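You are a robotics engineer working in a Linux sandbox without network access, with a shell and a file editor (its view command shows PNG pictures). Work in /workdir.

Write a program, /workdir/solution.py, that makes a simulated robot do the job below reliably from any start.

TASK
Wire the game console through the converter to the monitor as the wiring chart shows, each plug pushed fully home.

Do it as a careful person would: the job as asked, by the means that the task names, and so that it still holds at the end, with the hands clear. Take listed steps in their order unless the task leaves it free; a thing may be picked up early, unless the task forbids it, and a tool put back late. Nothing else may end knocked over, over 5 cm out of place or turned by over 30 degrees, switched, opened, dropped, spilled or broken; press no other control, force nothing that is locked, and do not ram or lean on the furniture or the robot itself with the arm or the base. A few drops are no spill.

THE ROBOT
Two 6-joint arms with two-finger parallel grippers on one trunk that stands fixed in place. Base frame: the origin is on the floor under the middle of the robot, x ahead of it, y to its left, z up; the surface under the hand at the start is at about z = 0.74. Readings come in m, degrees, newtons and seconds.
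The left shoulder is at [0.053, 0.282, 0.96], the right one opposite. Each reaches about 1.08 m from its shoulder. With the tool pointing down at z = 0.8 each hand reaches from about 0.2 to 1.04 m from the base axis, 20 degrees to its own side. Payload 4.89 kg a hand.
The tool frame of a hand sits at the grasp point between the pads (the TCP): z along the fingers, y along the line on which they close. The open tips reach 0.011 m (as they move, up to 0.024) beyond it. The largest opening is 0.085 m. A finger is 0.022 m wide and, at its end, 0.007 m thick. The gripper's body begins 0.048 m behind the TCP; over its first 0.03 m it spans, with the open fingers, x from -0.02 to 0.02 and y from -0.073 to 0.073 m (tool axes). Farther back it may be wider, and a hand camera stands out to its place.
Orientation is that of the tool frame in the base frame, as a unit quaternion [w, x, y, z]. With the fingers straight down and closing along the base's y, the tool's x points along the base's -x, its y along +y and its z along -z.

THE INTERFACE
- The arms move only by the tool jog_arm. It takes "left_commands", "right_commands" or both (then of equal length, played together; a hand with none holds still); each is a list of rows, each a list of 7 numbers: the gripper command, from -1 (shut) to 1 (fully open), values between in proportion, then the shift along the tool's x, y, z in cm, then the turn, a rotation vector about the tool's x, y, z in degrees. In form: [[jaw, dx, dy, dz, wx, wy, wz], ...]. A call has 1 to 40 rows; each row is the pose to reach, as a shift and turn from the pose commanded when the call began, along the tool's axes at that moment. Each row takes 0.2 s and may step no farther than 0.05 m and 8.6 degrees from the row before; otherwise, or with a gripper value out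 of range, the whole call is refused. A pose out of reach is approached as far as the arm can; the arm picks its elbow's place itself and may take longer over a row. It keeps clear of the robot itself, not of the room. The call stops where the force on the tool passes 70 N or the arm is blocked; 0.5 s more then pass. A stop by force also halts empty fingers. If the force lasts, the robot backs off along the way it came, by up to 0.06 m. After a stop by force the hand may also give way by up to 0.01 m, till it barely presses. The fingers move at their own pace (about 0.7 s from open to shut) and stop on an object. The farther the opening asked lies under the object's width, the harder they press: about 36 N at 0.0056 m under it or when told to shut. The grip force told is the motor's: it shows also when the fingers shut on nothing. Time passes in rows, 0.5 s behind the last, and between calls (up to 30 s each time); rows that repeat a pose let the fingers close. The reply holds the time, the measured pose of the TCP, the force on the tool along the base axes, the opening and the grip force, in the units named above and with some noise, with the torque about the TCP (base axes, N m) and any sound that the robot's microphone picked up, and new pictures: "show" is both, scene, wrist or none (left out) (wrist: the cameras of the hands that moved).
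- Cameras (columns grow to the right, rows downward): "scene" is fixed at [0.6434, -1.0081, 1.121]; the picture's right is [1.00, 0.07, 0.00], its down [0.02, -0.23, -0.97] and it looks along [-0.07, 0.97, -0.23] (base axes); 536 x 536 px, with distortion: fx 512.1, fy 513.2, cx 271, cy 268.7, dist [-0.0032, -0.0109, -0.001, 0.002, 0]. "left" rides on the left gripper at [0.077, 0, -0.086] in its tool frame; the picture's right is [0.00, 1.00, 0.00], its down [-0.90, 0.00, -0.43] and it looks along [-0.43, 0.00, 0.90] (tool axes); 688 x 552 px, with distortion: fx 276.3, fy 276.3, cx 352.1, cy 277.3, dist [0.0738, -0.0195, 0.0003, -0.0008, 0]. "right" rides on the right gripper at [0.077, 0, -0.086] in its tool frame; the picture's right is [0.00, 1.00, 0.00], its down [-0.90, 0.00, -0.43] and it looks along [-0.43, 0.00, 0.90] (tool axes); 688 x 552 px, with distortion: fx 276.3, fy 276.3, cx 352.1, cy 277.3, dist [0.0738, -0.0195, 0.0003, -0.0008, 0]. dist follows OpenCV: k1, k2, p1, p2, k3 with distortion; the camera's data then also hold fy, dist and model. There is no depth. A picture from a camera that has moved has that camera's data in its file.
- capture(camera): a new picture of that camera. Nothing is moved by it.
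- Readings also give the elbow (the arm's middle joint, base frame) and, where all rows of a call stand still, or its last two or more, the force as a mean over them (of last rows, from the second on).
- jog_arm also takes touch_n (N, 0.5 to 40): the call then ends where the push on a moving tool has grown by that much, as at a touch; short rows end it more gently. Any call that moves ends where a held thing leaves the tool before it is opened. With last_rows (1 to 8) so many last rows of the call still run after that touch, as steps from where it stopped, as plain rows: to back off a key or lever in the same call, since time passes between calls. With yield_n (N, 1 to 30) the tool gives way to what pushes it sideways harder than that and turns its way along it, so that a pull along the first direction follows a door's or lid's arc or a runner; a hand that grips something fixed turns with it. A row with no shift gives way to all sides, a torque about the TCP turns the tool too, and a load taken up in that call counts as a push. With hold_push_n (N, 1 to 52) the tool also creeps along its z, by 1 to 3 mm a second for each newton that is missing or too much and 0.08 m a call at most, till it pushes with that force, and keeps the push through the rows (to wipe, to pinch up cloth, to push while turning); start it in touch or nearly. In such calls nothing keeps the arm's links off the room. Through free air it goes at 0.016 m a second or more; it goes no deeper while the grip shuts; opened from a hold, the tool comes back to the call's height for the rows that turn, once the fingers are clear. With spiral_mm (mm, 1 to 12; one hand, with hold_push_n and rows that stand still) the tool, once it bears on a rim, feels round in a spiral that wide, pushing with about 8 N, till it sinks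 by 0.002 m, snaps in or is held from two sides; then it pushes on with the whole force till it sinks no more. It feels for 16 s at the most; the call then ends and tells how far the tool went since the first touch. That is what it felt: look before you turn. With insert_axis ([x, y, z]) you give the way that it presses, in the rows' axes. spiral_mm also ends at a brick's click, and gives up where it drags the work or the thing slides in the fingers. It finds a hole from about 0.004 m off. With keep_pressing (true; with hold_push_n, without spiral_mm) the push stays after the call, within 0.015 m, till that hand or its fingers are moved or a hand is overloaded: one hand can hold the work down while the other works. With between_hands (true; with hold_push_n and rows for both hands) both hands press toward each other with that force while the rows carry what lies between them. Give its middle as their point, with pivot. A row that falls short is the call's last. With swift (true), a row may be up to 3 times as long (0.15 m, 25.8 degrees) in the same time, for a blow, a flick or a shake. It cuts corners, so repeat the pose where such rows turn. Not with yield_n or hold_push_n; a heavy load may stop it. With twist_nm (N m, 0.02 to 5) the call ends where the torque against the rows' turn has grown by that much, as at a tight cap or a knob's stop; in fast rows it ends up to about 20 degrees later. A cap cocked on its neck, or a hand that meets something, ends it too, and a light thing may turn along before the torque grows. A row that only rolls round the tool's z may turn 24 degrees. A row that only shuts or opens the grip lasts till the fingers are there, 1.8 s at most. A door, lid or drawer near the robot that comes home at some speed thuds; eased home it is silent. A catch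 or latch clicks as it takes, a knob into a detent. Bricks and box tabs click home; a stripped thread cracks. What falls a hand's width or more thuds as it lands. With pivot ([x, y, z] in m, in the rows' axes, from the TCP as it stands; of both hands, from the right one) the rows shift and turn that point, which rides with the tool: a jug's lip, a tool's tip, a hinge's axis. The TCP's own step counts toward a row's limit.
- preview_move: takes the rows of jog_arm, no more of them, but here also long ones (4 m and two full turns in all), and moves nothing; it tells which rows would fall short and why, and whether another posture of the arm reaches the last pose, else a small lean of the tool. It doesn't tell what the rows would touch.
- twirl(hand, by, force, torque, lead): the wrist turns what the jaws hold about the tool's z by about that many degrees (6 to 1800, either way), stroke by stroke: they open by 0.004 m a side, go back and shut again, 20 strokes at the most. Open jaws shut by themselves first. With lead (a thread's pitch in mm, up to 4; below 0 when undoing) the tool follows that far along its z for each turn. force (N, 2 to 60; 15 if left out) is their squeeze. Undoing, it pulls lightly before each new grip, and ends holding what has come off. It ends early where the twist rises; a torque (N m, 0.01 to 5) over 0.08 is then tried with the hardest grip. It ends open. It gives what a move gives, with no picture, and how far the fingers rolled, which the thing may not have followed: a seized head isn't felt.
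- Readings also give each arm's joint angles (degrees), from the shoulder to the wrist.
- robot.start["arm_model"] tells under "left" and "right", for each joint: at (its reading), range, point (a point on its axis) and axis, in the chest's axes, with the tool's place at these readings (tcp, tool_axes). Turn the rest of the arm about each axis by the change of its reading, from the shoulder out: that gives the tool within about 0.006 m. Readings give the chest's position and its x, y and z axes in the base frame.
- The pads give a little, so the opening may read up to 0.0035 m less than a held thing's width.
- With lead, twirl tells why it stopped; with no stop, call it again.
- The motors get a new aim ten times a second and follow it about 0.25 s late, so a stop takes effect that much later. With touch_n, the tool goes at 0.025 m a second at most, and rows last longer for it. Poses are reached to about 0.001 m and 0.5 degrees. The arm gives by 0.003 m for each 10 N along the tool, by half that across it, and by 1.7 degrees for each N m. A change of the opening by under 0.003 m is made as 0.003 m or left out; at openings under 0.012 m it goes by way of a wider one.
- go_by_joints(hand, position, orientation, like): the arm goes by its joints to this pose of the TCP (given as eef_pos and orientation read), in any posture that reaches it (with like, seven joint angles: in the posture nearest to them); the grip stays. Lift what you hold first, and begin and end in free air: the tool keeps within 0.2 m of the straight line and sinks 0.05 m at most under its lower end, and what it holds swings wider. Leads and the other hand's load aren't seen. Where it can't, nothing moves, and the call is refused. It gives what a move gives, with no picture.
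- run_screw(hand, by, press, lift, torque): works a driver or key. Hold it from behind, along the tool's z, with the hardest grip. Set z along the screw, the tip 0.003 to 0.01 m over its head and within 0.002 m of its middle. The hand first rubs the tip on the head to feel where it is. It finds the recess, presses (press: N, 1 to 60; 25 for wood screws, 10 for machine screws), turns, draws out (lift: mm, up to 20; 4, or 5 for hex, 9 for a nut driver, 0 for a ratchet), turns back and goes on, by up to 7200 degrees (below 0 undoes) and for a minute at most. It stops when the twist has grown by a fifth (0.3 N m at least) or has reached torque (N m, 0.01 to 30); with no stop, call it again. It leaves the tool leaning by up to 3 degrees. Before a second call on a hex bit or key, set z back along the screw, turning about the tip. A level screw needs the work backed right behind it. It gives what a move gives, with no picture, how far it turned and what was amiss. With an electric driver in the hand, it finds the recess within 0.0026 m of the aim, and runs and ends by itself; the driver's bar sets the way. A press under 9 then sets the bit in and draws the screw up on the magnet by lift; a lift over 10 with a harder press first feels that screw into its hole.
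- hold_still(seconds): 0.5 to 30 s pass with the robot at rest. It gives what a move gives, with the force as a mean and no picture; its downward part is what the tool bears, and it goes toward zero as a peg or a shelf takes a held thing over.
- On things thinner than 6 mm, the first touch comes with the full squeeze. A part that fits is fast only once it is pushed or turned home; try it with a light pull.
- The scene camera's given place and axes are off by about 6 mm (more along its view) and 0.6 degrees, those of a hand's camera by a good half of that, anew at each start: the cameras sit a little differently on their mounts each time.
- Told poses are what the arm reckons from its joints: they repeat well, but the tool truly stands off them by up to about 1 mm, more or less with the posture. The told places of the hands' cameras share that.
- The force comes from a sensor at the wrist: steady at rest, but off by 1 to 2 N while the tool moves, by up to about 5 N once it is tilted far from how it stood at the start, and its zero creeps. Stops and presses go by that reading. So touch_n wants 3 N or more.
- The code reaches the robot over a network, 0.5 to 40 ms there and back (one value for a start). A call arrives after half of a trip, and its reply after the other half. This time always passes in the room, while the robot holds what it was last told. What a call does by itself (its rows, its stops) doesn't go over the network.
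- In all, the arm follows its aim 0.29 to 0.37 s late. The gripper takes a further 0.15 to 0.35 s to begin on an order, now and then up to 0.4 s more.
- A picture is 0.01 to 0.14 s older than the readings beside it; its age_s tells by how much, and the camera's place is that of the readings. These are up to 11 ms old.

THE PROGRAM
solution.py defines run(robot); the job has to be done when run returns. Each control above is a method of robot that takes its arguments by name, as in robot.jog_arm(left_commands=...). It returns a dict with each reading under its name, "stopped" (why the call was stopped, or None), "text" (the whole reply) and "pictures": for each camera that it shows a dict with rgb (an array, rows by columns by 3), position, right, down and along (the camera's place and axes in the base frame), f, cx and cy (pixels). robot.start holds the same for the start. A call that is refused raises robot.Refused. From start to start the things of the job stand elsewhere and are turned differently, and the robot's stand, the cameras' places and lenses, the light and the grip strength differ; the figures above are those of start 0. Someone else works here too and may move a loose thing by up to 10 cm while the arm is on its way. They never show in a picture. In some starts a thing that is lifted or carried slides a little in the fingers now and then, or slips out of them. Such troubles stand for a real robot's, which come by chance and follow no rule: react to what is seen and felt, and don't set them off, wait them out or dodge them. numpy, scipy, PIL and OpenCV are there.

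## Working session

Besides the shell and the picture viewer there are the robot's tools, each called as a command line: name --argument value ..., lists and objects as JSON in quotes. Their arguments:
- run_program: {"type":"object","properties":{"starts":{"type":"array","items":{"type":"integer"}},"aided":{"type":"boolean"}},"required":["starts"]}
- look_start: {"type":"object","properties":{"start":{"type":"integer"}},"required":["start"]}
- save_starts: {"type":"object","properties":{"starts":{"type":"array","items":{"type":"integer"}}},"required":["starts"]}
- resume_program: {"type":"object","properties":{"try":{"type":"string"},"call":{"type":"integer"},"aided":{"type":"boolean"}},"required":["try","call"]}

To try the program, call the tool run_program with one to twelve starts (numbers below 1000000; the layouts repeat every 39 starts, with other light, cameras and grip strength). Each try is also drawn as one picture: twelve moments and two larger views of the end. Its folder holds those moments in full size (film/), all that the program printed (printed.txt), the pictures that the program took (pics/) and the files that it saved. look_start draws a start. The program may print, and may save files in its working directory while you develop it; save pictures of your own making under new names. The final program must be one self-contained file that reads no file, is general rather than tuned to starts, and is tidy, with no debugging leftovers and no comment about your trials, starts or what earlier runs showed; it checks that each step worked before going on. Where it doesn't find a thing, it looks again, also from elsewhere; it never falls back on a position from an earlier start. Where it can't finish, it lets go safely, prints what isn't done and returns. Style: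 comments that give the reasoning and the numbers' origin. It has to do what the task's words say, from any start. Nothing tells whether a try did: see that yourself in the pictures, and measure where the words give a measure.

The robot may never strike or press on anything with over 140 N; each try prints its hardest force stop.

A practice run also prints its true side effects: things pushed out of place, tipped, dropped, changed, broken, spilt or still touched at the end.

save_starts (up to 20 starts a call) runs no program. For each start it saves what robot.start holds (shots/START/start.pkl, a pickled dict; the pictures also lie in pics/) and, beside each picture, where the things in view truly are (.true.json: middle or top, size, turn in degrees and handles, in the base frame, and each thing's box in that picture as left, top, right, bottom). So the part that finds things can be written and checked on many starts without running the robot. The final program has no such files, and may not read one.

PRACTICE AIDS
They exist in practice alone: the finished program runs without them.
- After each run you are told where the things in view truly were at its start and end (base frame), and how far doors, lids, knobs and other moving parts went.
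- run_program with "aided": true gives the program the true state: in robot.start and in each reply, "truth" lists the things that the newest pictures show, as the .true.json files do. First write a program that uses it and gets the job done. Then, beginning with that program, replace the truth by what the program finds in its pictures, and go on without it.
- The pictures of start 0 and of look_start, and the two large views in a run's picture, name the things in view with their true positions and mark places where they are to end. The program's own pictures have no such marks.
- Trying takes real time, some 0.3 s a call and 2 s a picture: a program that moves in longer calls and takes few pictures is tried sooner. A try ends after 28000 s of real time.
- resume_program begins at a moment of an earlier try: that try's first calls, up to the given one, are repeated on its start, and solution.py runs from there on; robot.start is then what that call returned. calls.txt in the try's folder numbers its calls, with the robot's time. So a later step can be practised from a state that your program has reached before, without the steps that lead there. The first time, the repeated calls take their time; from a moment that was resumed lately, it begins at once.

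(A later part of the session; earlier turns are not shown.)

View /workdir/view/a.png

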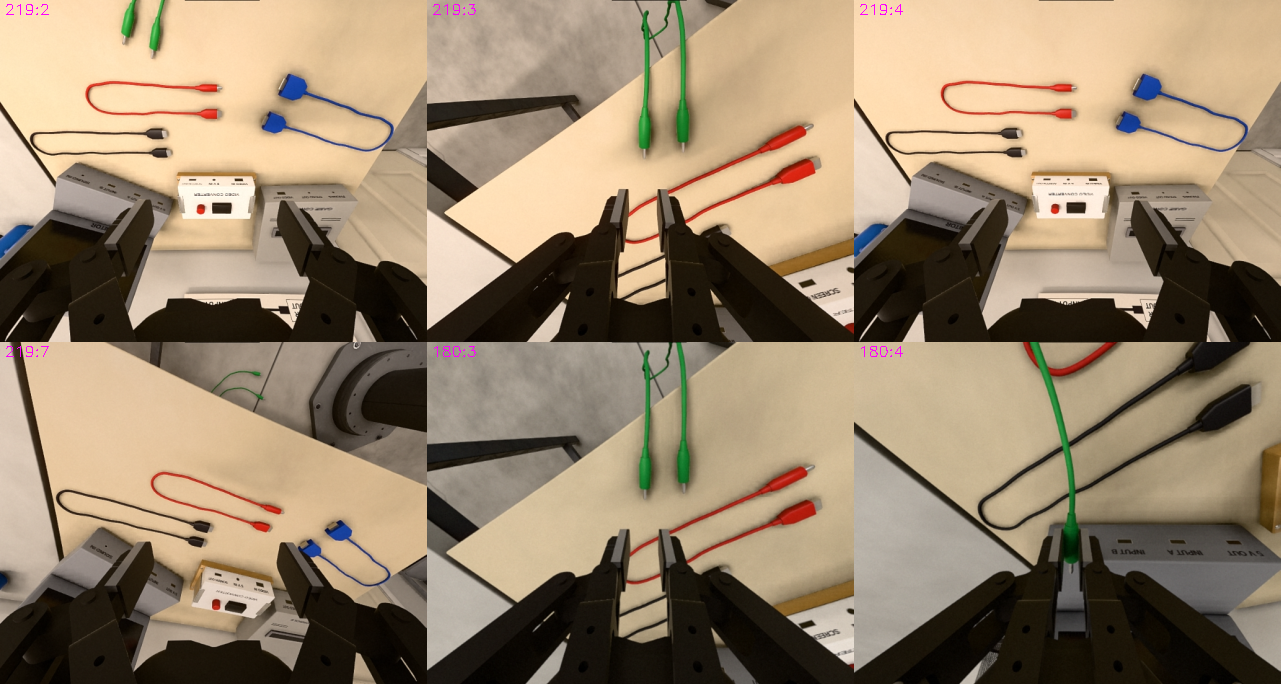

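```bash
cd /workdir; wc -l src/*.py; cat src/p5_job.py | sed -n 1,420p
```

```text
    87 src/dev.py
    66 src/p0_head.py
   171 src/p1_hand.py
   156 src/p2_things.py
   265 src/p3_see.py
   208 src/p4_arm.py
   897 src/p5_job.py
    18 src/x1.py
     9 src/x10.py
    17 src/x2.py
    28 src/x3.py
    17 src/x4.py
    14 src/x5.py
    16 src/x6.py
    13 src/x7.py
    28 src/x8.py
     4 src/x9.py
    15 src/xh.py
  2029 total


# -------------------------------------------------------------------- the job

GRIP_BACK = 15.0      # the pads' middle lies this far behind a plug's front: 4 mm stay free
TIP_GAP = 3.8         # between the fingertips and the bench: they pass over a cord, 4 thick
SLACK = 10.0          # by which the fingers open wider than a plug
TRAVEL_HEIGHT = 110   # of the TCP: the fingertips pass over the devices and all cords
CARRY_HEIGHT = 100    # a little less with a plug, so that its lead is not lifted far
SURE = 0.72           # a plug's score; bends and crossings of cords reach 0.7
TRIES = 10            # for each plug; after half of them it waits until the others are done


@dataclass(frozen=True)
class Port:
    """A socket that the chart wants a plug in."""
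    model: Model
    socket: Socket

    def __str__(self):
        return f'{self.model.name} {self.socket.label}'


# Each lead's two ports, the left one first.
PORTS = {colour: [Port(model, next(s for s in model.sockets if s.label == label)) for model, label in ends]
         for colour, ends in CHART.items()}
# The stages of the work. The long sound lead lies outermost, where the loops of
# the short leads come to rest, so it goes before them. Its monitor end draws it
# onto the bench, whereas its console end alone could push it over the edge.
STAGES = [[PORTS['green'][1]],
          [PORTS['blue'][1], PORTS['blue'][0], PORTS['green'][0]],
          [PORTS['black'][1], PORTS['red'][1], PORTS['red'][0], PORTS['black'][0]]]
ORDER = [port for stage in STAGES for port in stage]


def fingertips_at(spot, heading, lean, opening, gap, roll=0.0):
    """The pose that has the middle of the fingertips over a spot and their lowest
    corner a gap above the bench. The tips are 22 by 7.5 mm."""
    pose = Pose(UP, heading, lean, roll)
    tips = at_height(spot, TABLE + gap + abs(pose.axes[2, :2]) @ [11, (opening + SLACK) / 2 + 7.5])
    return replace(pose, place=tips - tip_reach(opening) * pose.axes[:, 2])


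@dataclass(frozen=True)
class Hold:
    """How a plug sits in the hand: the tool's lean with the plug level, and the
    plug's front in the tool frame."""
    kind: Kind
    lean: float
    front: np.ndarray

    @classmethod
    def planned(cls, kind, lean):
        """Leaning pads meet a plug with a corner only, so they have to go lower."""
        plug = Plug(kind, (TABLE + kind.height / 2) * UP, 0.0)
        pose = fingertips_at(plug.point(-GRIP_BACK), 0.0, lean, kind.width, max(TIP_GAP - 0.1 * lean, 1.5))
        return cls(kind, lean, (plug.front - pose.place) @ pose.axes)

    def pose(self, plug):
        """The tool's pose that has a plug at its place in the fingers."""
        pose = Pose(plug.front, plug.heading, self.lean)
        return replace(pose, place=plug.front - pose.axes @ self.front)

    def front_at(self, pose):
        return pose.place + pose.axes @ self.front

    def parts_at(self, pose):
        axes = turn('ZYX', [pose.heading, self.lean - pose.lean, pose.roll])
        return [self.front_at(pose) + part @ axes.T for part in self.kind.parts()]


@dataclass(frozen=True)
class Pinch:
    """A spot where the fingers can take hold of a lead just to move it."""
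    place: np.ndarray
    heading: float
    width: float
    gap: float       # under the fingertips; thin parts want them right on the bench
    play: float      # how far the hand may roll with both pads still on it
    penalty: float   # the body follows the fingers best


class Clutter:
    """Maps of the bench round a plug, with a pixel for each square millimetre:
    one of its own lead, and one of the other cords and plugs."""
    SPAN = 150
    UNSEEN = 0.04   # cords cover about this share of the bench

    def __init__(self, plug, view, hidden, neighbours):
        self.plug, kind = plug, plug.kind
        left, forward = np.meshgrid(*[np.arange(-self.SPAN, self.SPAN + 1.0)] * 2, indexing='ij')
        ground = plug.point(forward, left) + (3 - kind.height / 2) * UP
        tip = plug.point(*lattice([0, kind.tip], [-kind.mouth[0] / 2, kind.mouth[0] / 2]).T)
        body = grown(view.cover([*plug.parts(), tip]), 4)
        behind = abs(left) < 6 + 0.5 * (-forward - kind.length)
        self.own = view.resample(view.colours[kind.colour] * ~hidden, ground)
        self.others = self.UNSEEN * (1 - view.resample(view.clear.astype(np.float32), ground))
        for colour, share in view.colours.items():
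            own = colour == kind.colour
            itself = body & (own or colour == 'black')   # its shadow and tip can look black
            share = cv2.morphologyEx(share * ~(hidden | itself), cv2.MORPH_OPEN, disc(1))
            self.others += (view.resample(share, ground) > 0.5) & ~(behind & own)
        for other in neighbours:   # plugs stand three times as high as cords
            length, tip, width = other.kind.length, other.kind.tip, other.kind.width
            corners = other.point([-length, tip, tip, -length], np.array([1, 1, -1, -1]) * width / 2)
            cv2.fillConvexPoly(self.others, self.cells(corners).round().astype(np.int32), 3.0)

    def cells(self, points):
        return ((points - self.plug.front) @ turn('z', self.plug.heading))[..., :2] + self.SPAN

    def within(self, middle, heading, length, width):
        """The square millimetres of other leads in a rectangle."""
        grid = lattice(np.arange(-length / 2, length / 2), np.arange(-width / 2, width / 2), [0])
        return sample(self.others, self.cells(middle + grid @ turn('z', heading).T), self.UNSEEN).sum()

    def under_fingers(self, middle, heading, width, margin=0):
        """Each finger is 22 by 7 mm; a millimetre or two are added all round."""
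        return self.within(middle, heading, 26 + 2 * margin, width + SLACK + 16 + 2 * margin)

    def round_plug(self, plug, margin=0):
        """What lies under or over a plug."""
        kind = plug.kind
        return self.within(plug.point((kind.tip - kind.length - 8) / 2), plug.heading,
                           kind.tip + kind.length + 8 + 2 * margin, kind.width + 2 * margin)

    def round_grip(self, plug, margin=0):
        """The same and, at a third of the weight, what the fingers would pass over."""
        return (self.round_plug(plug, margin)
                + self.under_fingers(plug.point(-GRIP_BACK), plug.heading, plug.kind.width, margin) / 3)

    @property
    def crowding(self):
        """Over 1 with a few millimetres of cord under the plug, or a cord all along under a finger."""
        return self.round_grip(self.plug) / 13

    def free_shifts(self):
        """The shifts that the plug could be given, the best first: they end clear of other
        leads, cross few on the way, and are short. A cord follows a pull, but not a push."""
        options = []
        for distance, angle in lattice([20, 35, 50, 70, 95, 120, 150], range(-180, 180, 15)):
            shift = distance * ahead(self.plug.heading + angle)
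            *way, goal = (self.plug.shifted(share * shift) for share in (0.25, 0.5, 0.75, 1))
            cost = self.round_grip(goal, 6) + np.mean([self.round_plug(plug) for plug in way])
            options.append((cost + distance * (1.1 if abs(angle) > 110 else 0.6), shift))
        return [shift for _, shift in sorted(options, key=lambda option: option[0])]

    def pinches(self):
        """The plug's body, sleeve and tip, and spots along its cord as far as that can be followed."""
        plug, kind = self.plug, self.plug.kind
        place, heading = plug.point(-kind.length - 14), plug.heading
        spots = [Pinch(plug.point(-GRIP_BACK), heading, kind.width, TIP_GAP, 15 if kind.round else 8, 0),
                 Pinch(place, heading, 6.5, 0, 15, 20),
                 Pinch(plug.point(13), heading, kind.mouth[0], 0, 8, 30)]
        for step in range(1, 8):
            headings = heading + np.arange(-30, 31, 3)
            lines = place - np.linspace(4, 14, 6)[:, None, None] * np.array([ahead(h) for h in headings])
            shares = sample(self.own, self.cells(lines)).mean(0)
            if shares.max() < 0.5:
                break
            heading = np.average(headings, weights=np.maximum(shares - 0.8 * shares.max(), 0))
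            place = place - 10 * ahead(heading)
            if step >= 2:
                spots.append(Pinch(place, heading, 4, 0, 8, 30 + 8 * step))
        return spots


class Wiring:
    def __init__(self, robot):
        self.arms = [Arm(robot, 'right'), Arm(robot, 'left')]   # the right one is nearer the work
        self.arm = None         # the one at work; the other is parked
        self.devices = {}
        self.loose = []         # plugs seen lying on the bench
        self.duds = []          # places where the fingers found no plug
        self.snags = []         # and where they did not get down
        self.seated = set()     # ports that hold their plug
        self.spared = set()     # those of them that the hand keeps away from
        self.tries = dict.fromkeys(ORDER, 0)    # how often each port's plug has been gone for
        self.doubts = dict.fromkeys(ORDER, 0)   # how often each has been seen to again

    # -- getting about

    def obstacles(self):
        things = list(self.devices.values())
        if CONVERTER in self.devices:
            things.append(replace(self.devices[CONVERTER], model=WALL))
        # A push on the first 40 mm of its cord prises a plug out of its socket.
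        return things + [self.seated_plug(port).solid(40) for port in self.spared if port.model in self.devices]

    def room(self, pose, opening, *more, but=None):
        """The least distance between the hand and an obstacle."""
        points = pose.place + hand_points(round(opening)) @ pose.axes.T
        things = [thing for thing in [*self.obstacles(), *more] if thing.model is not but]
        return min((thing.distance(points).min() for thing in things), default=np.inf)

    def other(self, arm):
        return self.arms[1 - self.arms.index(arm)]

    def reaches(self, arm, *poses):
        """Whether an arm gets to poses with its links (60 mm in radius) clear of
        the obstacles, and with the berth that the robot gives its other arm."""
        for pose in poses:
            points = arm.skeleton(arm.unwrapped(pose))
            if (points is None or any(thing.distance(points).min() < 65 for thing in self.obstacles())
                    or spatial.distance.cdist([*points, pose.place], self.other(arm).parked_points).min() < 200):
                return False
        return True

    def go(self, arm, pose, opening=None, height=TRAVEL_HEIGHT, **options):
        """Go up, over and down to a pose, as low as the obstacles allow."""
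        pose, widest = arm.unwrapped(pose), max(arm.opening, opening or 0)
        if len(self.devices) < len(MODELS):
            height = 270   # over the tallest, wherever it stands
        for level, bulge in lattice([height, height + 50, height + 100, 290], [0, 80, 160]):
            start, end = (arm.within_reach(p.at_least(level)) for p in (arm.aim, pose))
            middle = arm.eased(start.towards(end, 0.5), bulge)
            way = [p.towards(middle, share) for p in (start, end) for share in np.linspace(0, 1, 8)]
            if all(self.room(p, widest) > 8 for p in way) and self.reaches(arm, *way):
                break
        else:
            raise Setback('there is no clear way for the arm')
        if arm.aim.place[2] < TABLE + 80:   # straight out from among the cords, with the fingers as they are
            arm.move(arm.aim.at_least(85), **options)
        return arm.move(start, *([middle] if bulge else []), end, pose, opening=opening, **options)

    def travel(self, pose, opening):
        if not self.go(self.arm, pose, opening):
            raise Setback('the hand did not arrive')

    def park(self, arm):
        if not self.go(arm, arm.parked, FULL_OPENING):
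            raise Setback('an arm did not get out of the way')

    def use(self, arm):
        if arm is not self.arm:
            self.park(self.other(arm))
            self.arm = arm

    def look_from(self, pose):
        """A picture with open fingers from a pose, or from as near it as an arm gets."""
        for arm in self.arms:
            for near in (arm.eased(pose, shift) for shift in (0, 40, 80)):
                if self.room(near, FULL_OPENING) > 15 and self.reaches(arm, near):
                    self.use(arm)
                    self.travel(near, FULL_OPENING)
                    return arm.look()
        return None

    # -- the devices

    def taken(self):
        return {model: [port.socket for port in self.seated if port.model is model] for model in MODELS}

    def seated_plug(self, port):
        device = self.devices[port.model]
        return Plug(port.socket.kind, device.mouth(port.socket), device.heading)

    def behind_devices(self, view, but=None):
        """Mask of the pixels that the known devices fill."""
        mask = np.zeros(view.shape, bool)
        for device in (device for model, device in self.devices.items() if model is not but):
            mask |= device.hides(view)
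        return mask

    def spot_devices(self, view):
        """Add the missing devices that a picture shows. Half a front matches about as well
        one socket further on, or on another device. So a partly hidden one counts only once
        the others are known, and only if there is room in the picture on both sides of it."""
        facing = self.arm.pose.heading
        while len(self.devices) < len(MODELS):
            missing = [model for model in MODELS if model not in self.devices]
            found = search_devices(view, self.behind_devices(view), missing, view.place + 300 * ahead(facing),
                                   420, facing + np.arange(-60, 61, 2), self.taken())
            for device in sorted(found.values(), key=lambda d: -d.score):
                inside = device.point(np.arange(-70, 71, 10), 30, 10)
                framed = view.frames(device.point(np.array([-160, 160]), SOCKET_HEIGHT))
                if (device.score > 0.86 and device.shown > (0.45 if framed and len(missing) == 1 else 0.85)
                        and all(other.distance(inside).min() > 0 for other in self.devices.values())):
                    self.devices[device.model] = device
            if len(self.devices) + len(missing) == len(MODELS):
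                return

    def find_devices(self):
        """Look over the bench until each device's front has been seen. The hands
        start above the work, so the search starts between them."""
        self.devices = {model: device for model, device in self.devices.items() if device.score > 0}
        middle = at_height(sum(arm.first_pose.place for arm in self.arms) / 2, TABLE + 270)
        for swing, aside, back in ((0, 0, 60), (0, -150, 60), (0, 150, 60), (-35, 0, 60), (35, 0, 60),
                                   (0, 0, -60), (-35, -150, 0), (35, 150, 0), (0, 0, 160)):
            missing = [model for model in MODELS if model not in self.devices]
            if not missing:
                return
            pose = Pose(middle, 20 + swing, 25).moved(-back, aside)
            if self.devices:   # the devices stand in a row, some 220 mm apart
                known = self.devices.get(CONVERTER) or next(iter(self.devices.values()))
                along = 220 * (MODELS.index(missing[0]) - MODELS.index(known.model))
                pose = Pose(known.point(along, 270, -120), known.heading + swing, 25).moved(-back, aside / 2)
            view = self.look_from(pose)
            if view is not None:
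                self.spot_devices(view)
        if len(self.devices) < len(MODELS):
            raise Setback('a device is not in sight')

    def refit(self, view, model, held=()):
        """Update a device's place from a close picture. If it is not there, its
        score becomes 0, and it is looked for afresh before the next step."""
        hidden = self.behind_devices(view, model) | grown(view.cover(held), 5)
        device = fit_device(view, hidden, self.devices[model], self.taken()[model])
        if device.score < 0.8 and model is CONVERTER:   # it is screwed down, so the picture is at fault
            return True
        if device.score < 0.8:
            device = search_devices(view, hidden, [model], device.origin, 130,
                                    device.heading + np.arange(-30, 31, 2), self.taken())[model]
            if device.score < 0.88 or device.shown < 0.45:
                device = replace(self.devices[model], score=0.0)
        self.devices[model] = device
        return device.score > 0

    def access(self, monitor):
        """How far the converter stands from the hand and the cord at the
        monitor's nearest socket."""
        socket = monitor.model.sockets[0]
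        home = Hold.planned(socket.kind, 0).pose(Plug(socket.kind, monitor.mouth(socket), monitor.heading))
        hand = hand_points(round(socket.kind.width + SLACK)) @ home.axes.T
        cord = monitor.point(socket.offset - 4, SOCKET_HEIGHT, np.arange(-80, 0, 10))
        points = np.vstack([home.place + hand, home.moved(-socket.kind.tip - 12).place + hand, cord])
        return self.devices[CONVERTER].distance(points).min()

    def slide_path(self):
        """The shortest slide of the monitor to its right that frees its sockets. On
        the way it is turned into line as far as two fingers can, 0.3 degrees a mm."""
        converter, depth = self.devices[CONVERTER], MONITOR.boxes[0][3]
        path = [self.devices[MONITOR]]
        while self.access(path[-1]) < 12 and len(path) < 30:
            last = path[-1]
            middle = last.point(5, 0, depth / 2)
            for angle in (np.clip(wrap(converter.heading - last.heading), -1.5, 1.5), 0):
                heading = last.heading + angle
                step = replace(last, origin=middle - depth / 2 * ahead(heading), heading=heading)
                if converter.distance(step.point(np.arange(-114, 115, 4), 0)).min() > 4:
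                    break
            path.append(step)
        return path

    def plan_slide(self, path):
        """The arm, the opening and the poses that push the monitor furthest along a path with
        both fingertips against the side of its base; the first pose is 12 mm short of it.
        The lean keeps the hand off the screen, and a roll lengthens the reach."""
        plans, lean = [], 18
        for (depth, opening), roll, arm in itertools.product(((62, 70), (75, 70), (70, 40), (80, 40)),
                                                             (0, 10, 20, 30), self.arms):
            skew = np.degrees(np.arctan(np.sin(np.radians(lean)) * np.tan(np.radians(roll))))   # both tips touch

            def against(monitor, gap):
                pose = Pose(UP, monitor.heading - 90 - skew, lean, roll)
                tips = monitor.point(-114 - gap, 40, depth)
                return replace(pose, place=tips - pose.axes @ [-11, 0, tip_reach(opening)])

            def clear(pose):
                return self.room(pose, opening, but=MONITOR) > 4 and self.reaches(arm, pose)

            start = against(path[0], 12)
            if self.room(start, opening) > 4 and clear(start) and clear(start.moved(up=70)):
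                plans.append((arm, opening, [start, *itertools.takewhile(clear, (against(m, -3) for m in path))]))
                if len(plans[-1][2]) > len(path):
                    break
        return max(plans, key=lambda plan: len(plan[2]), default=(None, None, []))

    def make_room(self):
        """Where the monitor stands behind the converter, slide it out sideways."""
        for _ in range(4):
            if self.access(self.devices[MONITOR]) > 3:
                return
            path = self.slide_path()
            arm, opening, poses = self.plan_slide(path)
            if len(poses) < 3:
                self.devices[MONITOR].score = 0.0   # it may have been seen amiss
                raise Setback('the hand cannot get beside the monitor')
            self.use(arm)
            self.travel(poses[0].moved(up=70), opening)
            if arm.move(arm.near(poses[0]), step=10, touch_n=8):
                arm.move(*map(arm.near, poses[1:]), step=4, touch_n=38)
            # The fingertips tell how far the monitor has come; a picture then tells it exactly.
            self.devices[MONITOR] = path[np.argmin([np.linalg.norm(p.place - arm.pose.place) for p in poses[1:]])]
            arm.move(arm.aim.moved(-15), arm.aim.moved(-15, 0, 80))
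            view = self.look_from(Pose(self.devices[MONITOR].point(0, 200, -130), path[-1].heading, 20))
            if view is None or not self.refit(view, MONITOR):
                raise Setback('the monitor is not where it was pushed to')
            self.note_plugs(view)

    # -- the loose plugs

    def bench(self):
        return replace(self.devices[CONVERTER], model=BENCH)

    def hidden(self, view):
        """Where devices and the plugs in them stand in a picture."""
        plugs = view.cover([part for port in self.seated for part in self.seated_plug(port).parts()])
        return self.behind_devices(view) | grown(plugs, 3)

    def note_plugs(self, view):
        """Replace what is known of loose plugs by what a picture shows."""
        hidden = self.hidden(view)
        sure = (view.clear & ~hidden).astype(np.float32)
        seen = find_plugs(view, hidden, self.bench())
        kept = [plug for plug in self.loose if sample(sure, view.project(plug.parts()[0])).mean() < 0.9]
        self.loose = distinct(seen + kept)
        return seen

    def forget(self, plug):
        self.loose = [p for p in self.loose
                      if p.kind is not plug.kind or np.linalg.norm(p.middle - plug.middle) > plug.kind.width]

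    def needed(self, kind):
        return sum(port.socket.kind is kind and port not in self.seated for port in ORDER)

    def candidates(self, kind):
        """The loose plugs of a kind: the likeliest ones, as many as are still needed.
        A raised bend of cord can pass for a plug until the fingers have tried it."""
        def doubt(plug):
            return 0.15 * sum(np.linalg.norm(plug.middle - dud) < 25 for dud in self.duds) - plug.score
```

```bash
cd /workdir; cat src/p5_job.py | sed -n 420,900p
```

```text
            return 0.15 * sum(np.linalg.norm(plug.middle - dud) < 25 for dud in self.duds) - plug.score

        return sorted((plug for plug in self.loose if plug.kind is kind), key=doubt)[:self.needed(kind)]

    def survey(self, kinds):
        """Look over the bench before the devices until the plugs of these kinds are clear."""
        row = self.devices[CONVERTER]
        for along, out, height, swing in ((0, 150, 270, 0), (190, 110, 210, 0), (-170, 110, 210, 0),
                                          (140, 230, 200, 20), (-120, 230, 200, -20),
                                          (260, 40, 250, -30), (-260, 120, 230, 50)):
            if all(sum(plug.score > SURE for plug in self.candidates(kind)) == self.needed(kind) for kind in kinds):
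                return
            view = self.look_from(Pose(row.point(along, height, -out), row.heading + swing, 10))
            if view is not None:
                self.note_plugs(view)

    def plug_for(self, port):
        """The loose plug meant for a port. Of two like plugs, the one on the left, seen
        from the cord, goes to the left socket, so that the lead does not cross itself."""
        plugs = self.candidates(port.socket.kind)
        if len(plugs) == 2:
            pointing = bearing(ahead(plugs[0].heading) + ahead(plugs[1].heading))
            plugs.sort(key=lambda plug: -plug.front @ ahead(pointing + 90))
            return plugs[PORTS[port.socket.kind.colour].index(port)]
        return plugs[0] if plugs else None

    def buries(self, port, plug):
        """How surely a loose plug would come to lie under the plug in a port or its cord."""
        device = self.devices[port.model]
        aside, _, depth = (plug.middle - device.mouth(port.socket)) @ device.axes.T
        return ramp(abs(aside), 65, 40) * ramp(-depth, 200, 100)

    # -- taking a plug

    def plan(self, plug, port, margin=2.0):
        """An arm and a hold that suit both the plug and its socket, or None. A lean
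        lengthens the reach, but leaves less of the pads on the plug."""
        for leans in ((0, 10, 20), (30,)):
            for arm, lean in itertools.product(self.arms, leans):
                hold = Hold.planned(plug.kind, lean)
                grasp, home = hold.pose(plug), hold.pose(self.seated_plug(port))
                if (self.room(grasp, plug.kind.width + SLACK) > margin
                        and self.reaches(arm, home.moved(8), grasp, grasp.moved(up=60))):
                    return arm, hold
        return None

    def inspect(self, plug, arms):
        """Look closely at a plug from above and behind, with the fingers set to take it."""
        opening, grasp = plug.kind.width + SLACK, Hold.planned(plug.kind, 0).pose(plug)
        for left, arm, lean, up, forward in itertools.product((0, 40, -40, 80, -80), arms, (0, 15),
                                                              (65, 90, 130), (35, 10, 60, -15)):
            pose = replace(grasp, lean=lean).moved(forward, left, up)
            if self.room(pose, opening) > 8 and self.reaches(arm, pose):
                self.use(arm)
                self.travel(pose, opening)
                return arm.look()
        raise Setback('the hand cannot get above the plug')

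    def clutter(self, plug, view):
        neighbours = [other for kind in KINDS for other in self.candidates(kind) if other.score > SURE and other is not plug]
        return Clutter(plug, view, self.hidden(view), neighbours)

    def suits(self, plug, port):
        """Whether a plug would lie well on the bench, and where the hand gets at it."""
        ends = plug.point(np.array([plug.kind.tip + 5, -plug.kind.length - 12]))
        around = at_height(plug.middle, TABLE) + 35 * np.array([ahead(a) for a in range(0, 360, 45)])
        return (self.bench().distance(around).max() < 1
                and all(device.distance(ends).min() > 5 for device in self.devices.values())
                and self.plan(plug, port, 6) is not None)

    def pinch_poses(self, clutter):
        """The arms and poses that can pinch a lead, the best first, each with the width between
        the fingers. Fingers that lean, roll or stand askew to the lead get closer to a device."""
        options = []
        for pinch, lean, skew, roll in itertools.product(clutter.pinches(), (0, 15, -15, 30, -30),
                                                         (0, 30, -30, 45, -45), (0, 8, -8, 15, -15)):
            if abs(roll) > pinch.play or skew and pinch.width > 8:   # wide parts want the pads square
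                continue
            width = pinch.width + 0.25 * abs(skew)
            cost = pinch.penalty + abs(lean) + abs(skew) + 2.5 * abs(roll)
            cost += clutter.under_fingers(pinch.place, pinch.heading + skew, width) * (1 if pinch.gap else 3)
            cost += 50 * sum(np.linalg.norm((snag - pinch.place)[:2]) < 12 for snag in self.snags)
            for (number, arm), heading in itertools.product(enumerate(self.arms), pinch.heading + skew + np.array([0, 180])):
                pose = fingertips_at(pinch.place + 0.2 * lean * ahead(heading), heading, lean, width,
                                     max(pinch.gap - 0.1 * abs(lean) - 0.3 * abs(roll), 0), roll)
                options.append((cost + 15 * number, arm, pose, width))
        for _, arm, pose, width in sorted(options, key=lambda option: option[0]):
            if self.room(pose, width + SLACK, clutter.plug.solid()) > 1 and self.reaches(arm, pose, pose.moved(up=60)):
                yield arm, pose, width

    def plan_fetch(self, clutter, port):
        """The arm, the pinch's pose and width, and the shift that bring a plug out from
        among other leads or from beside a device, or None."""
        pinches = list(itertools.islice(self.pinch_poses(clutter), 12))
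        shifts = (shift for shift in clutter.free_shifts() if self.suits(clutter.plug.shifted(shift), port))
        awkward = not self.suits(clutter.plug, port)
        for shift in itertools.islice(shifts, 12):
            further = shift * (1 + 20 / np.linalg.norm(shift))   # the cord will pull it back a little
            goals = [further, shift] if awkward and self.suits(clutter.plug.shifted(further), port) else [shift]
            for goal, (arm, pose, width) in itertools.product(goals, pinches):
                way = [replace(pose, place=pose.place + share * goal) for share in (1.0, 0.3, 0.6)]
                if all(self.room(p, width + SLACK) > 0 for p in way) and self.reaches(arm, way[0]):
                    return arm, pose, width, goal
        return None

    def take(self, pose, width):
        """Bring the fingers down round something of this width, and shut them.
        Returns False if they landed on something."""
        arm = self.arm
        self.travel(pose.moved(up=16), width + SLACK)
        pose = arm.near(pose)
        arm.move(pose, step=4, touch_n=7)
        if np.linalg.norm(arm.pose.place - pose.place) > 3:
            arm.move(arm.aim.moved(up=60))
            self.snags.append(pose.place + tip_reach(width) * pose.axes[:, 2])
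            return False
        arm.grip(0)
        return True

    def fetch(self, plug, arm, pose, width, shift):
        """Pinch a lead, lift it over the cords that lie about, and put it down a shift away."""
        self.use(arm)
        if not self.take(pose, width):
            return
        low = arm.aim
        if arm.opening > 1.5:
            arm.move(low.moved(up=10), replace(low, place=low.place + shift + 10 * UP), step=10, touch_n=7)
            arm.move(replace(arm.aim, place=at_height(arm.aim.place, low.place[2])), step=4, touch_n=6)
            self.forget(plug)
            self.loose.append(plug.shifted((arm.aim.place - low.place) * [1, 1, 0]))
        self.let_go(max(width, arm.opening))

    def approach(self, port):
        """Find the plug for a port and, if cords or a device are in the way of the fingers,
        fetch it to a free place. Returns the clutter round it and the hold."""
        self.survey([port.socket.kind])
        fetches = 0
        for _ in range(9):
            known = self.plug_for(port)
            if known is None:
                raise Setback('its plug is not in sight')
            plan = self.plan(known, port)
            view = self.inspect(known, plan[:1] if plan else self.arms)
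            self.forget(known)
            plug = next((p for p in self.note_plugs(view) if p.kind is known.kind and abs(wrap(p.heading - known.heading)) < 25
                         and np.linalg.norm(p.middle - known.middle) < 20), None)
            if plug is None:
                continue
            plan, clutter = self.plan(plug, port), self.clutter(plug, view)
            fetch = self.plan_fetch(clutter, port) if not plan or fetches < min(clutter.crowding - 1, 3) else None
            if fetch:
                self.fetch(plug, *fetch)
                fetches += 1
            elif not plan:
                raise Setback('the hand cannot get at its plug')
            elif plan[0] is self.arm:
                return clutter, plan[1]
        raise Setback('its plug does not come to lie free')

    def holds(self, kind):
        """The pads give by up to a millimetre; a cord caught with the plug adds more than two."""
        return -2.5 < self.arm.opening - kind.width < 1.5

    def press_flat(self, kind, grips):
        """Its stiff cord can hold a plug tilted. Pressed onto the bench, it turns in the pads from 8 N on
        and lies flat at 22 N. If the fingertips meet the bench first, a flat plug can be gripped again
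        higher up; a round one would be squeezed out."""
        arm = self.arm
        grasp, level = arm.aim, arm.pose.place[2]
        for remaining in reversed(range(grips)):
            arm.move(arm.aim.moved(up=-18), step=2, touch_n=25)
            sunk = level - arm.pose.place[2]
            if sunk < 1.5 or not remaining:
                return
            grasp = grasp.moved(up=1.5 * sunk)
            arm.grip(kind.width + SLACK)
            arm.move(grasp)
            arm.grip(0)

    def pick(self, port):
        """Grip the plug for a port where it lies. Returns the hold."""
        clutter, hold = self.approach(port)
        arm, plug, kind = self.arm, clutter.plug, hold.kind
        if not self.take(hold.pose(plug), kind.width):
            raise Setback('the fingers did not get down round the plug')
        gripped = arm.pose.place
        self.forget(plug)
        if not kind.round and abs(arm.opening - kind.height) < 1.5:
            # A tight bend in its cord stands a flat plug on edge, so the bend is undone.
            bend = clutter.pinches()[-1].heading - plug.heading
            self.lay_down(hold, port, replace(arm.aim, heading=arm.aim.heading + np.copysign(max(abs(bend), 90), bend)))
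            raise Setback('the plug stood on edge')
        # A folded arm is too stiff for the press: it would bounce on the bench.
        if arm.opening > kind.width / 2 and clutter.crowding < 1 and arm.reach(arm.pose) > 350:
            self.press_flat(kind, 4 if self.tries[port] % 2 == 0 and not kind.round else 1)
            gripped = at_height(gripped, arm.pose.place[2])
        if not self.holds(kind):
            self.let_go(kind.width)
            self.duds.append(plug.middle)
            self.loose.append(plug)
            raise Setback('the fingers did not close on the plug')
        # The pads centre the plug; along its length it stays where it lay, and the bench sets its height.
        return replace(hold, front=(plug.front - gripped) @ arm.pose.axes * [1, 0, 1])

    def ease_off(self):
        """Take back a push, so that the hand does not spring forward."""
        if self.arm.load > 6:
            self.arm.move(self.arm.aim.moved(-GIVE * (self.arm.load - 3)))

    def let_go(self, width):
        self.ease_off()
        self.arm.grip(width + SLACK)
        self.arm.move(self.arm.aim.moved(-3, 0, 60), step=20)

    def lay_down(self, hold, port, taken):
        """Lay a held plug on a free spot, turned as in the pose that it was taken in, so that
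        its cord is not left twisted. All the way back, it could push its lead off the bench."""
        arm, kind = self.arm, hold.kind
        if arm.opening > 2:
            poses = (replace(taken, place=at_height(arm.aim.towards(taken, share).place, taken.place[2] + 70))
                     for share in (0.35, 0.6, 0.8))
            above = next((p for p in poses if self.room(p, kind.width) > 20 and self.reaches(arm, p)), taken.moved(up=70))
            with contextlib.suppress(Setback):
                self.go(arm, above, height=CARRY_HEIGHT, touch_n=10)
            view = arm.look()
            below = Plug(kind, at_height(hold.front_at(arm.pose), TABLE + kind.height / 2), arm.pose.heading, 1.0)
            places = (below.shifted(shift) for shift in self.clutter(below, view).free_shifts())
            plug = next((p for p in places if self.suits(p, port) and self.reaches(arm, hold.pose(p))), below)
            grasp = hold.pose(plug)
            with contextlib.suppress(Setback):
                self.go(arm, grasp.moved(up=25), height=CARRY_HEIGHT, touch_n=10)
            arm.move(replace(arm.aim, place=at_height(arm.aim.place, grasp.place[2])), step=4, touch_n=6)
            self.loose.append(plug)
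        self.let_go(kind.width)

    # -- plugging it in

    def offset(self, view, signs, parts):
        """How well a level plug matches its expected outline in a picture, and by
        how much it seems to lie further ahead and further left."""
        score, shift = match_outline(view, signs, parts, 14)
        middle = parts[0].mean(0)
        seen = view.on_level(view.project(middle) + shift, middle[2])
        return score, *((seen - middle) @ turn('z', bearing(middle - parts[1].mean(0))))[:2]

    def free_cord(self):
        """Draw out a taut cord. One that runs round a device's foot gives at 10 to 14 N, half of what
        shifts the device. The plug is first turned into line, or the pull would prise it from the pads."""
        arm = self.arm
        in_line = arm.unwrapped(replace(arm.aim, heading=bearing(-arm.force)))
        for length in (70, 40):
            way = [arm.aim.towards(in_line, share) for share in (0.3, 0.6, 1)] + [in_line.moved(length)]
            if all(self.room(p, arm.opening) > 8 for p in way) and self.reaches(arm, *way):
                if arm.move(in_line, touch_n=8):
                    arm.move(way[-1], touch_n=16 - min(np.linalg.norm(arm.force), 10))
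                return

    def carry(self, kind, pose):
        """Carry a plug, stopping where its cord pulls."""
        for attempt in range(3):
            if attempt and np.linalg.norm(self.arm.force[:2]) > 2:
                self.free_cord()
            arrived = self.go(self.arm, pose, height=CARRY_HEIGHT, touch_n=7 + 2 * attempt)
            if not self.holds(kind):
                raise Setback('the plug slipped in the fingers')
            if arrived:
                return
        raise Setback('the cord is caught')

    def aim_at(self, hold, port):
        """Carry the plug to above and before its socket, look at both, and return
        the pose that has it home."""
        arm, kind = self.arm, hold.kind
        for _ in range(3):
            home = hold.pose(self.seated_plug(port))
            self.carry(kind, replace(home, lean=max(home.lean, 12)).moved(-kind.tip - 22, 0, 45))
            view = arm.look()
            held = hold.parts_at(arm.pose)
            score, slip, _ = self.offset(view, evidence(view, kind.colour), held)
            if score < 0.35 or abs(slip) > (5 if kind.colour == 'black' else 3):   # black on grey is vague
                raise Setback('the plug slipped in the fingers')
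            if not self.refit(view, port.model, held):
                raise Setback('the device is no longer there')
            if port.model is MONITOR and self.access(self.devices[MONITOR]) < 1:
                raise Setback('the converter is in the way')
            seen = hold.pose(self.seated_plug(port))
            if np.linalg.norm(seen.place - home.place) < 15:
                return arm.near(seen)
        raise Setback('the device does not stay put')

    def miss(self, hold, port):
        """How far the held plug stands ahead of, to the left of and above its home."""
        home = self.seated_plug(port)
        return (hold.front_at(self.arm.pose) - home.front) @ turn('z', home.heading)

    def feel_round(self, hold, port, home):
        """Let a tip that has met the front find the socket. Returns the pose that has it home."""
        arm = self.arm
        self.ease_off()
        arm.jog([arm.aim] * 5, mends=0, hold_push_n=12, spiral_mm=4, insert_axis=(ahead(home.heading) @ arm.aim.axes).tolist())
        forward, left, up = self.miss(hold, port)
        if 'sank' in str(arm.reply['stopped']):
            return home.moved(0, left, up)
        if forward < 2 - hold.kind.tip:
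            raise Setback('the plug did not find the socket')
        return home   # it was in the socket all along

    def push(self, home):
        """Push with some 25 N: the aim lies 8 mm beyond home for the arm's give, and
        leans by the degree that the wrist yields. Returns whether the plug snapped in."""
        snaps = self.arm.snaps
        self.arm.move(replace(home, lean=home.lean + 1).moved(8), step=1.5, touch_n=25)
        return self.arm.snaps > snaps

    def jab(self, drop):
        """A plug that rubs in its socket shoves the monitor along, which slides
        at 15 N. A quick push lets the monitor's mass hold against it."""
        arm, snaps = self.arm, self.arm.snaps
        self.ease_off()
        arm.move(arm.aim.moved(-1, 0, -drop))
        arm.move(arm.aim.moved(14))
        return arm.snaps > snaps

    def insert(self, hold, port, home):
        """Put the tip into the socket, which forgives 1.5 mm, and push the plug home."""
        arm, tip, snaps = self.arm, hold.kind.tip, self.arm.snaps
        if not arm.move(home.moved(-tip - 11, 0, 8), home.moved(-tip - 6), step=20):
            raise Setback('something is in the way before the socket')
        arm.move(home.moved(4.5 - tip), step=1.5)
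        # At this depth a tip that has met the front bears 11 to 16 N. A full push often slips a wide
        # tip in from there, but not the thin jack, and it would shove the light monitor along.
        if arm.snaps == snaps and arm.load < (9 if hold.kind is JACK else 11 if port.model is MONITOR else np.inf):
            self.push(home)
        if arm.snaps == snaps and self.miss(hold, port)[0] < 3 - tip:
            self.push(self.feel_round(hold, port, home))
        if not (arm.snaps > snaps or self.jab(0) or self.jab(3)):
            raise Setback('the plug did not go home')

    def draw_out(self, kind):
        self.ease_off()
        self.arm.move(self.arm.aim.moved(-kind.tip - 20), step=4)

    def connect(self, port):
        hold, home = self.pick(port), None
        taken = self.arm.aim
        try:
            home = self.aim_at(hold, port)
            self.insert(hold, port, home)
        except Setback:
            if home:
                self.draw_out(hold.kind)
            self.lay_down(hold, port, taken)
            raise
        device, shoved = self.devices[port.model], self.miss(hold, port)[0]
        if shoved > 3:
            device.origin = device.point(0, 0, shoved)
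        self.let_go(hold.kind.width)
        self.seated.add(port)

    # -- checking

    def see_to(self, port, gap):
        """Grip a doubtful plug, which may stand a gap short of home, and push it. If
        that did not help the time before, take it out, to be put in afresh."""
        plug, kind = self.seated_plug(port), port.socket.kind
        plan = self.plan(plug, port, margin=-1)
        self.doubts[port] += 1
        if not plan:
            raise Setback('the hand cannot get at a doubtful plug')
        arm, hold = plan
        self.use(arm)
        # Further back than on the bench, or the pads would meet the front; and lower, as the plug may droop.
        home = arm.unwrapped(hold.pose(plug).moved(-2, 0, -5))
        self.travel(home.moved(-gap, 0, 40), kind.width + 2 * SLACK)
        arm.move(arm.near(home).moved(-gap), step=8, touch_n=6)
        arm.grip(0)
        if not self.holds(kind):
            if arm.opening < kind.width:
                self.seated.remove(port)
        elif self.doubts[port] == 2:
            self.seated.remove(port)
            self.draw_out(kind)
            return self.lay_down(hold, port, home.moved(-110, 0, -SOCKET_HEIGHT))
        else:
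            self.push(arm.near(home))
        return self.let_go(kind.width)

    def check(self):
        """Look at each device's sockets and see to the plugs in them that are not home, or not
        known to be. A plug pops as it comes loose; if the pictures do not account for the pops,
        all are pushed. Returns whether all was well."""
        gaps, doubtful = {}, []
        for model in MODELS:
            device = self.devices[model]
            view = self.look_from(Pose(device.point(0, 130, -55), device.heading, 10))
            if view is None or not self.refit(view, model):
                raise Setback(f'the {model.name} is no longer there')
            for port in (port for port in ORDER if port.model is model):
                kind, parts, known = port.socket.kind, self.seated_plug(port).parts(), port in self.seated
                signs = dark_evidence(view, parts[0]) if kind.colour == 'black' else evidence(view, kind.colour)
                score, forward, left = self.offset(view, signs, parts)
                if score < (0.3 if known else 0.7) or forward < -kind.tip - 2:
                    continue
                gaps[port] = max(-forward, 0)
                # A plug that droops seems to stand up to 2 mm short, so a push counts for more than the picture.
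                home = score > 0.6 and (-2.5 if self.doubts[port] else -1.5) < forward < 3 and abs(left) < 2
                if not known or not home and self.doubts[port] < 3:
                    doubtful.append(port)
        gone = self.seated - gaps.keys()
        self.spared = self.seated = set(gaps)
        if sum(arm.pops for arm in self.arms) > len(gone) + len(doubtful):
            doubtful = list(gaps)
        for arm in self.arms:
            arm.pops = 0
        for port in doubtful:
            self.see_to(port, gaps[port])
        return not doubtful and not gone

    # -- the whole

    def next_port(self):
        """Of the earliest stage, the port whose cord buries the fewest other plugs. A plug that
        lies right before another socket joins that one's stage; one that keeps failing waits."""
        tries = self.tries
        plugs = {port: self.plug_for(port) for port in ORDER if port not in self.seated and tries[port] < TRIES}
        stage = {port: number for number, ports in enumerate(STAGES) for port in ports}
        buried = {(above, below): self.buries(above, plugs[below])
                  for above, below in itertools.permutations(plugs, 2) if plugs[below]}
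        for above, below in 2 * [pair for pair, share in buried.items() if share > 0.9]:
            stage[below] = min(stage[below], stage[above])

        def rank(port):
            covered = sum(share for (above, _), share in buried.items() if above is port)
            return tries[port] >= TRIES / 2, stage[port], covered + 0.03 * ORDER.index(port) + 0.1 * tries[port]

        return min(plugs, default=None, key=rank)

    def work(self):
        """Returns True once a last look has shown every plug home."""
        others, unsure = 0, False   # setbacks that were not about one plug; whether to check the sockets
        for _ in range(2 * TRIES * len(ORDER)):
            port, self.spared = None, self.seated
            try:
                self.find_devices()
                self.make_room()
                if unsure or len(self.seated) == len(ORDER) or any(arm.pops for arm in self.arms):
                    unsure = False
                    if self.check() and len(self.seated) == len(ORDER):
                        return True
                    continue
                if not any(self.tries.values()):
                    self.survey(KINDS)
                port = self.next_port()
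                if port is None:
                    break
                if self.tries[port] >= TRIES / 2:   # the only way to it may lead past other plugs
                    self.spared = set()
                self.tries[port] += 1
                self.connect(port)
            except Setback as setback:
                print(f'{port or "Setback"}: {setback}')
                unsure = self.tries.get(port, 0) > 1   # a plug that keeps failing may be stuck in its socket
                others += port is None
                if others == TRIES:
                    break
        return False


def run(robot):
    job = Wiring(robot)
    done = job.work()
    with contextlib.suppress(Setback):
        job.park(job.arm or job.arms[0])
    missing = [str(port) for port in ORDER if port not in job.seated]
    if missing:
        print('Not done: no plug in', ', '.join(missing))
    elif not done:
        print('Not done: the last check of the plugs')
```

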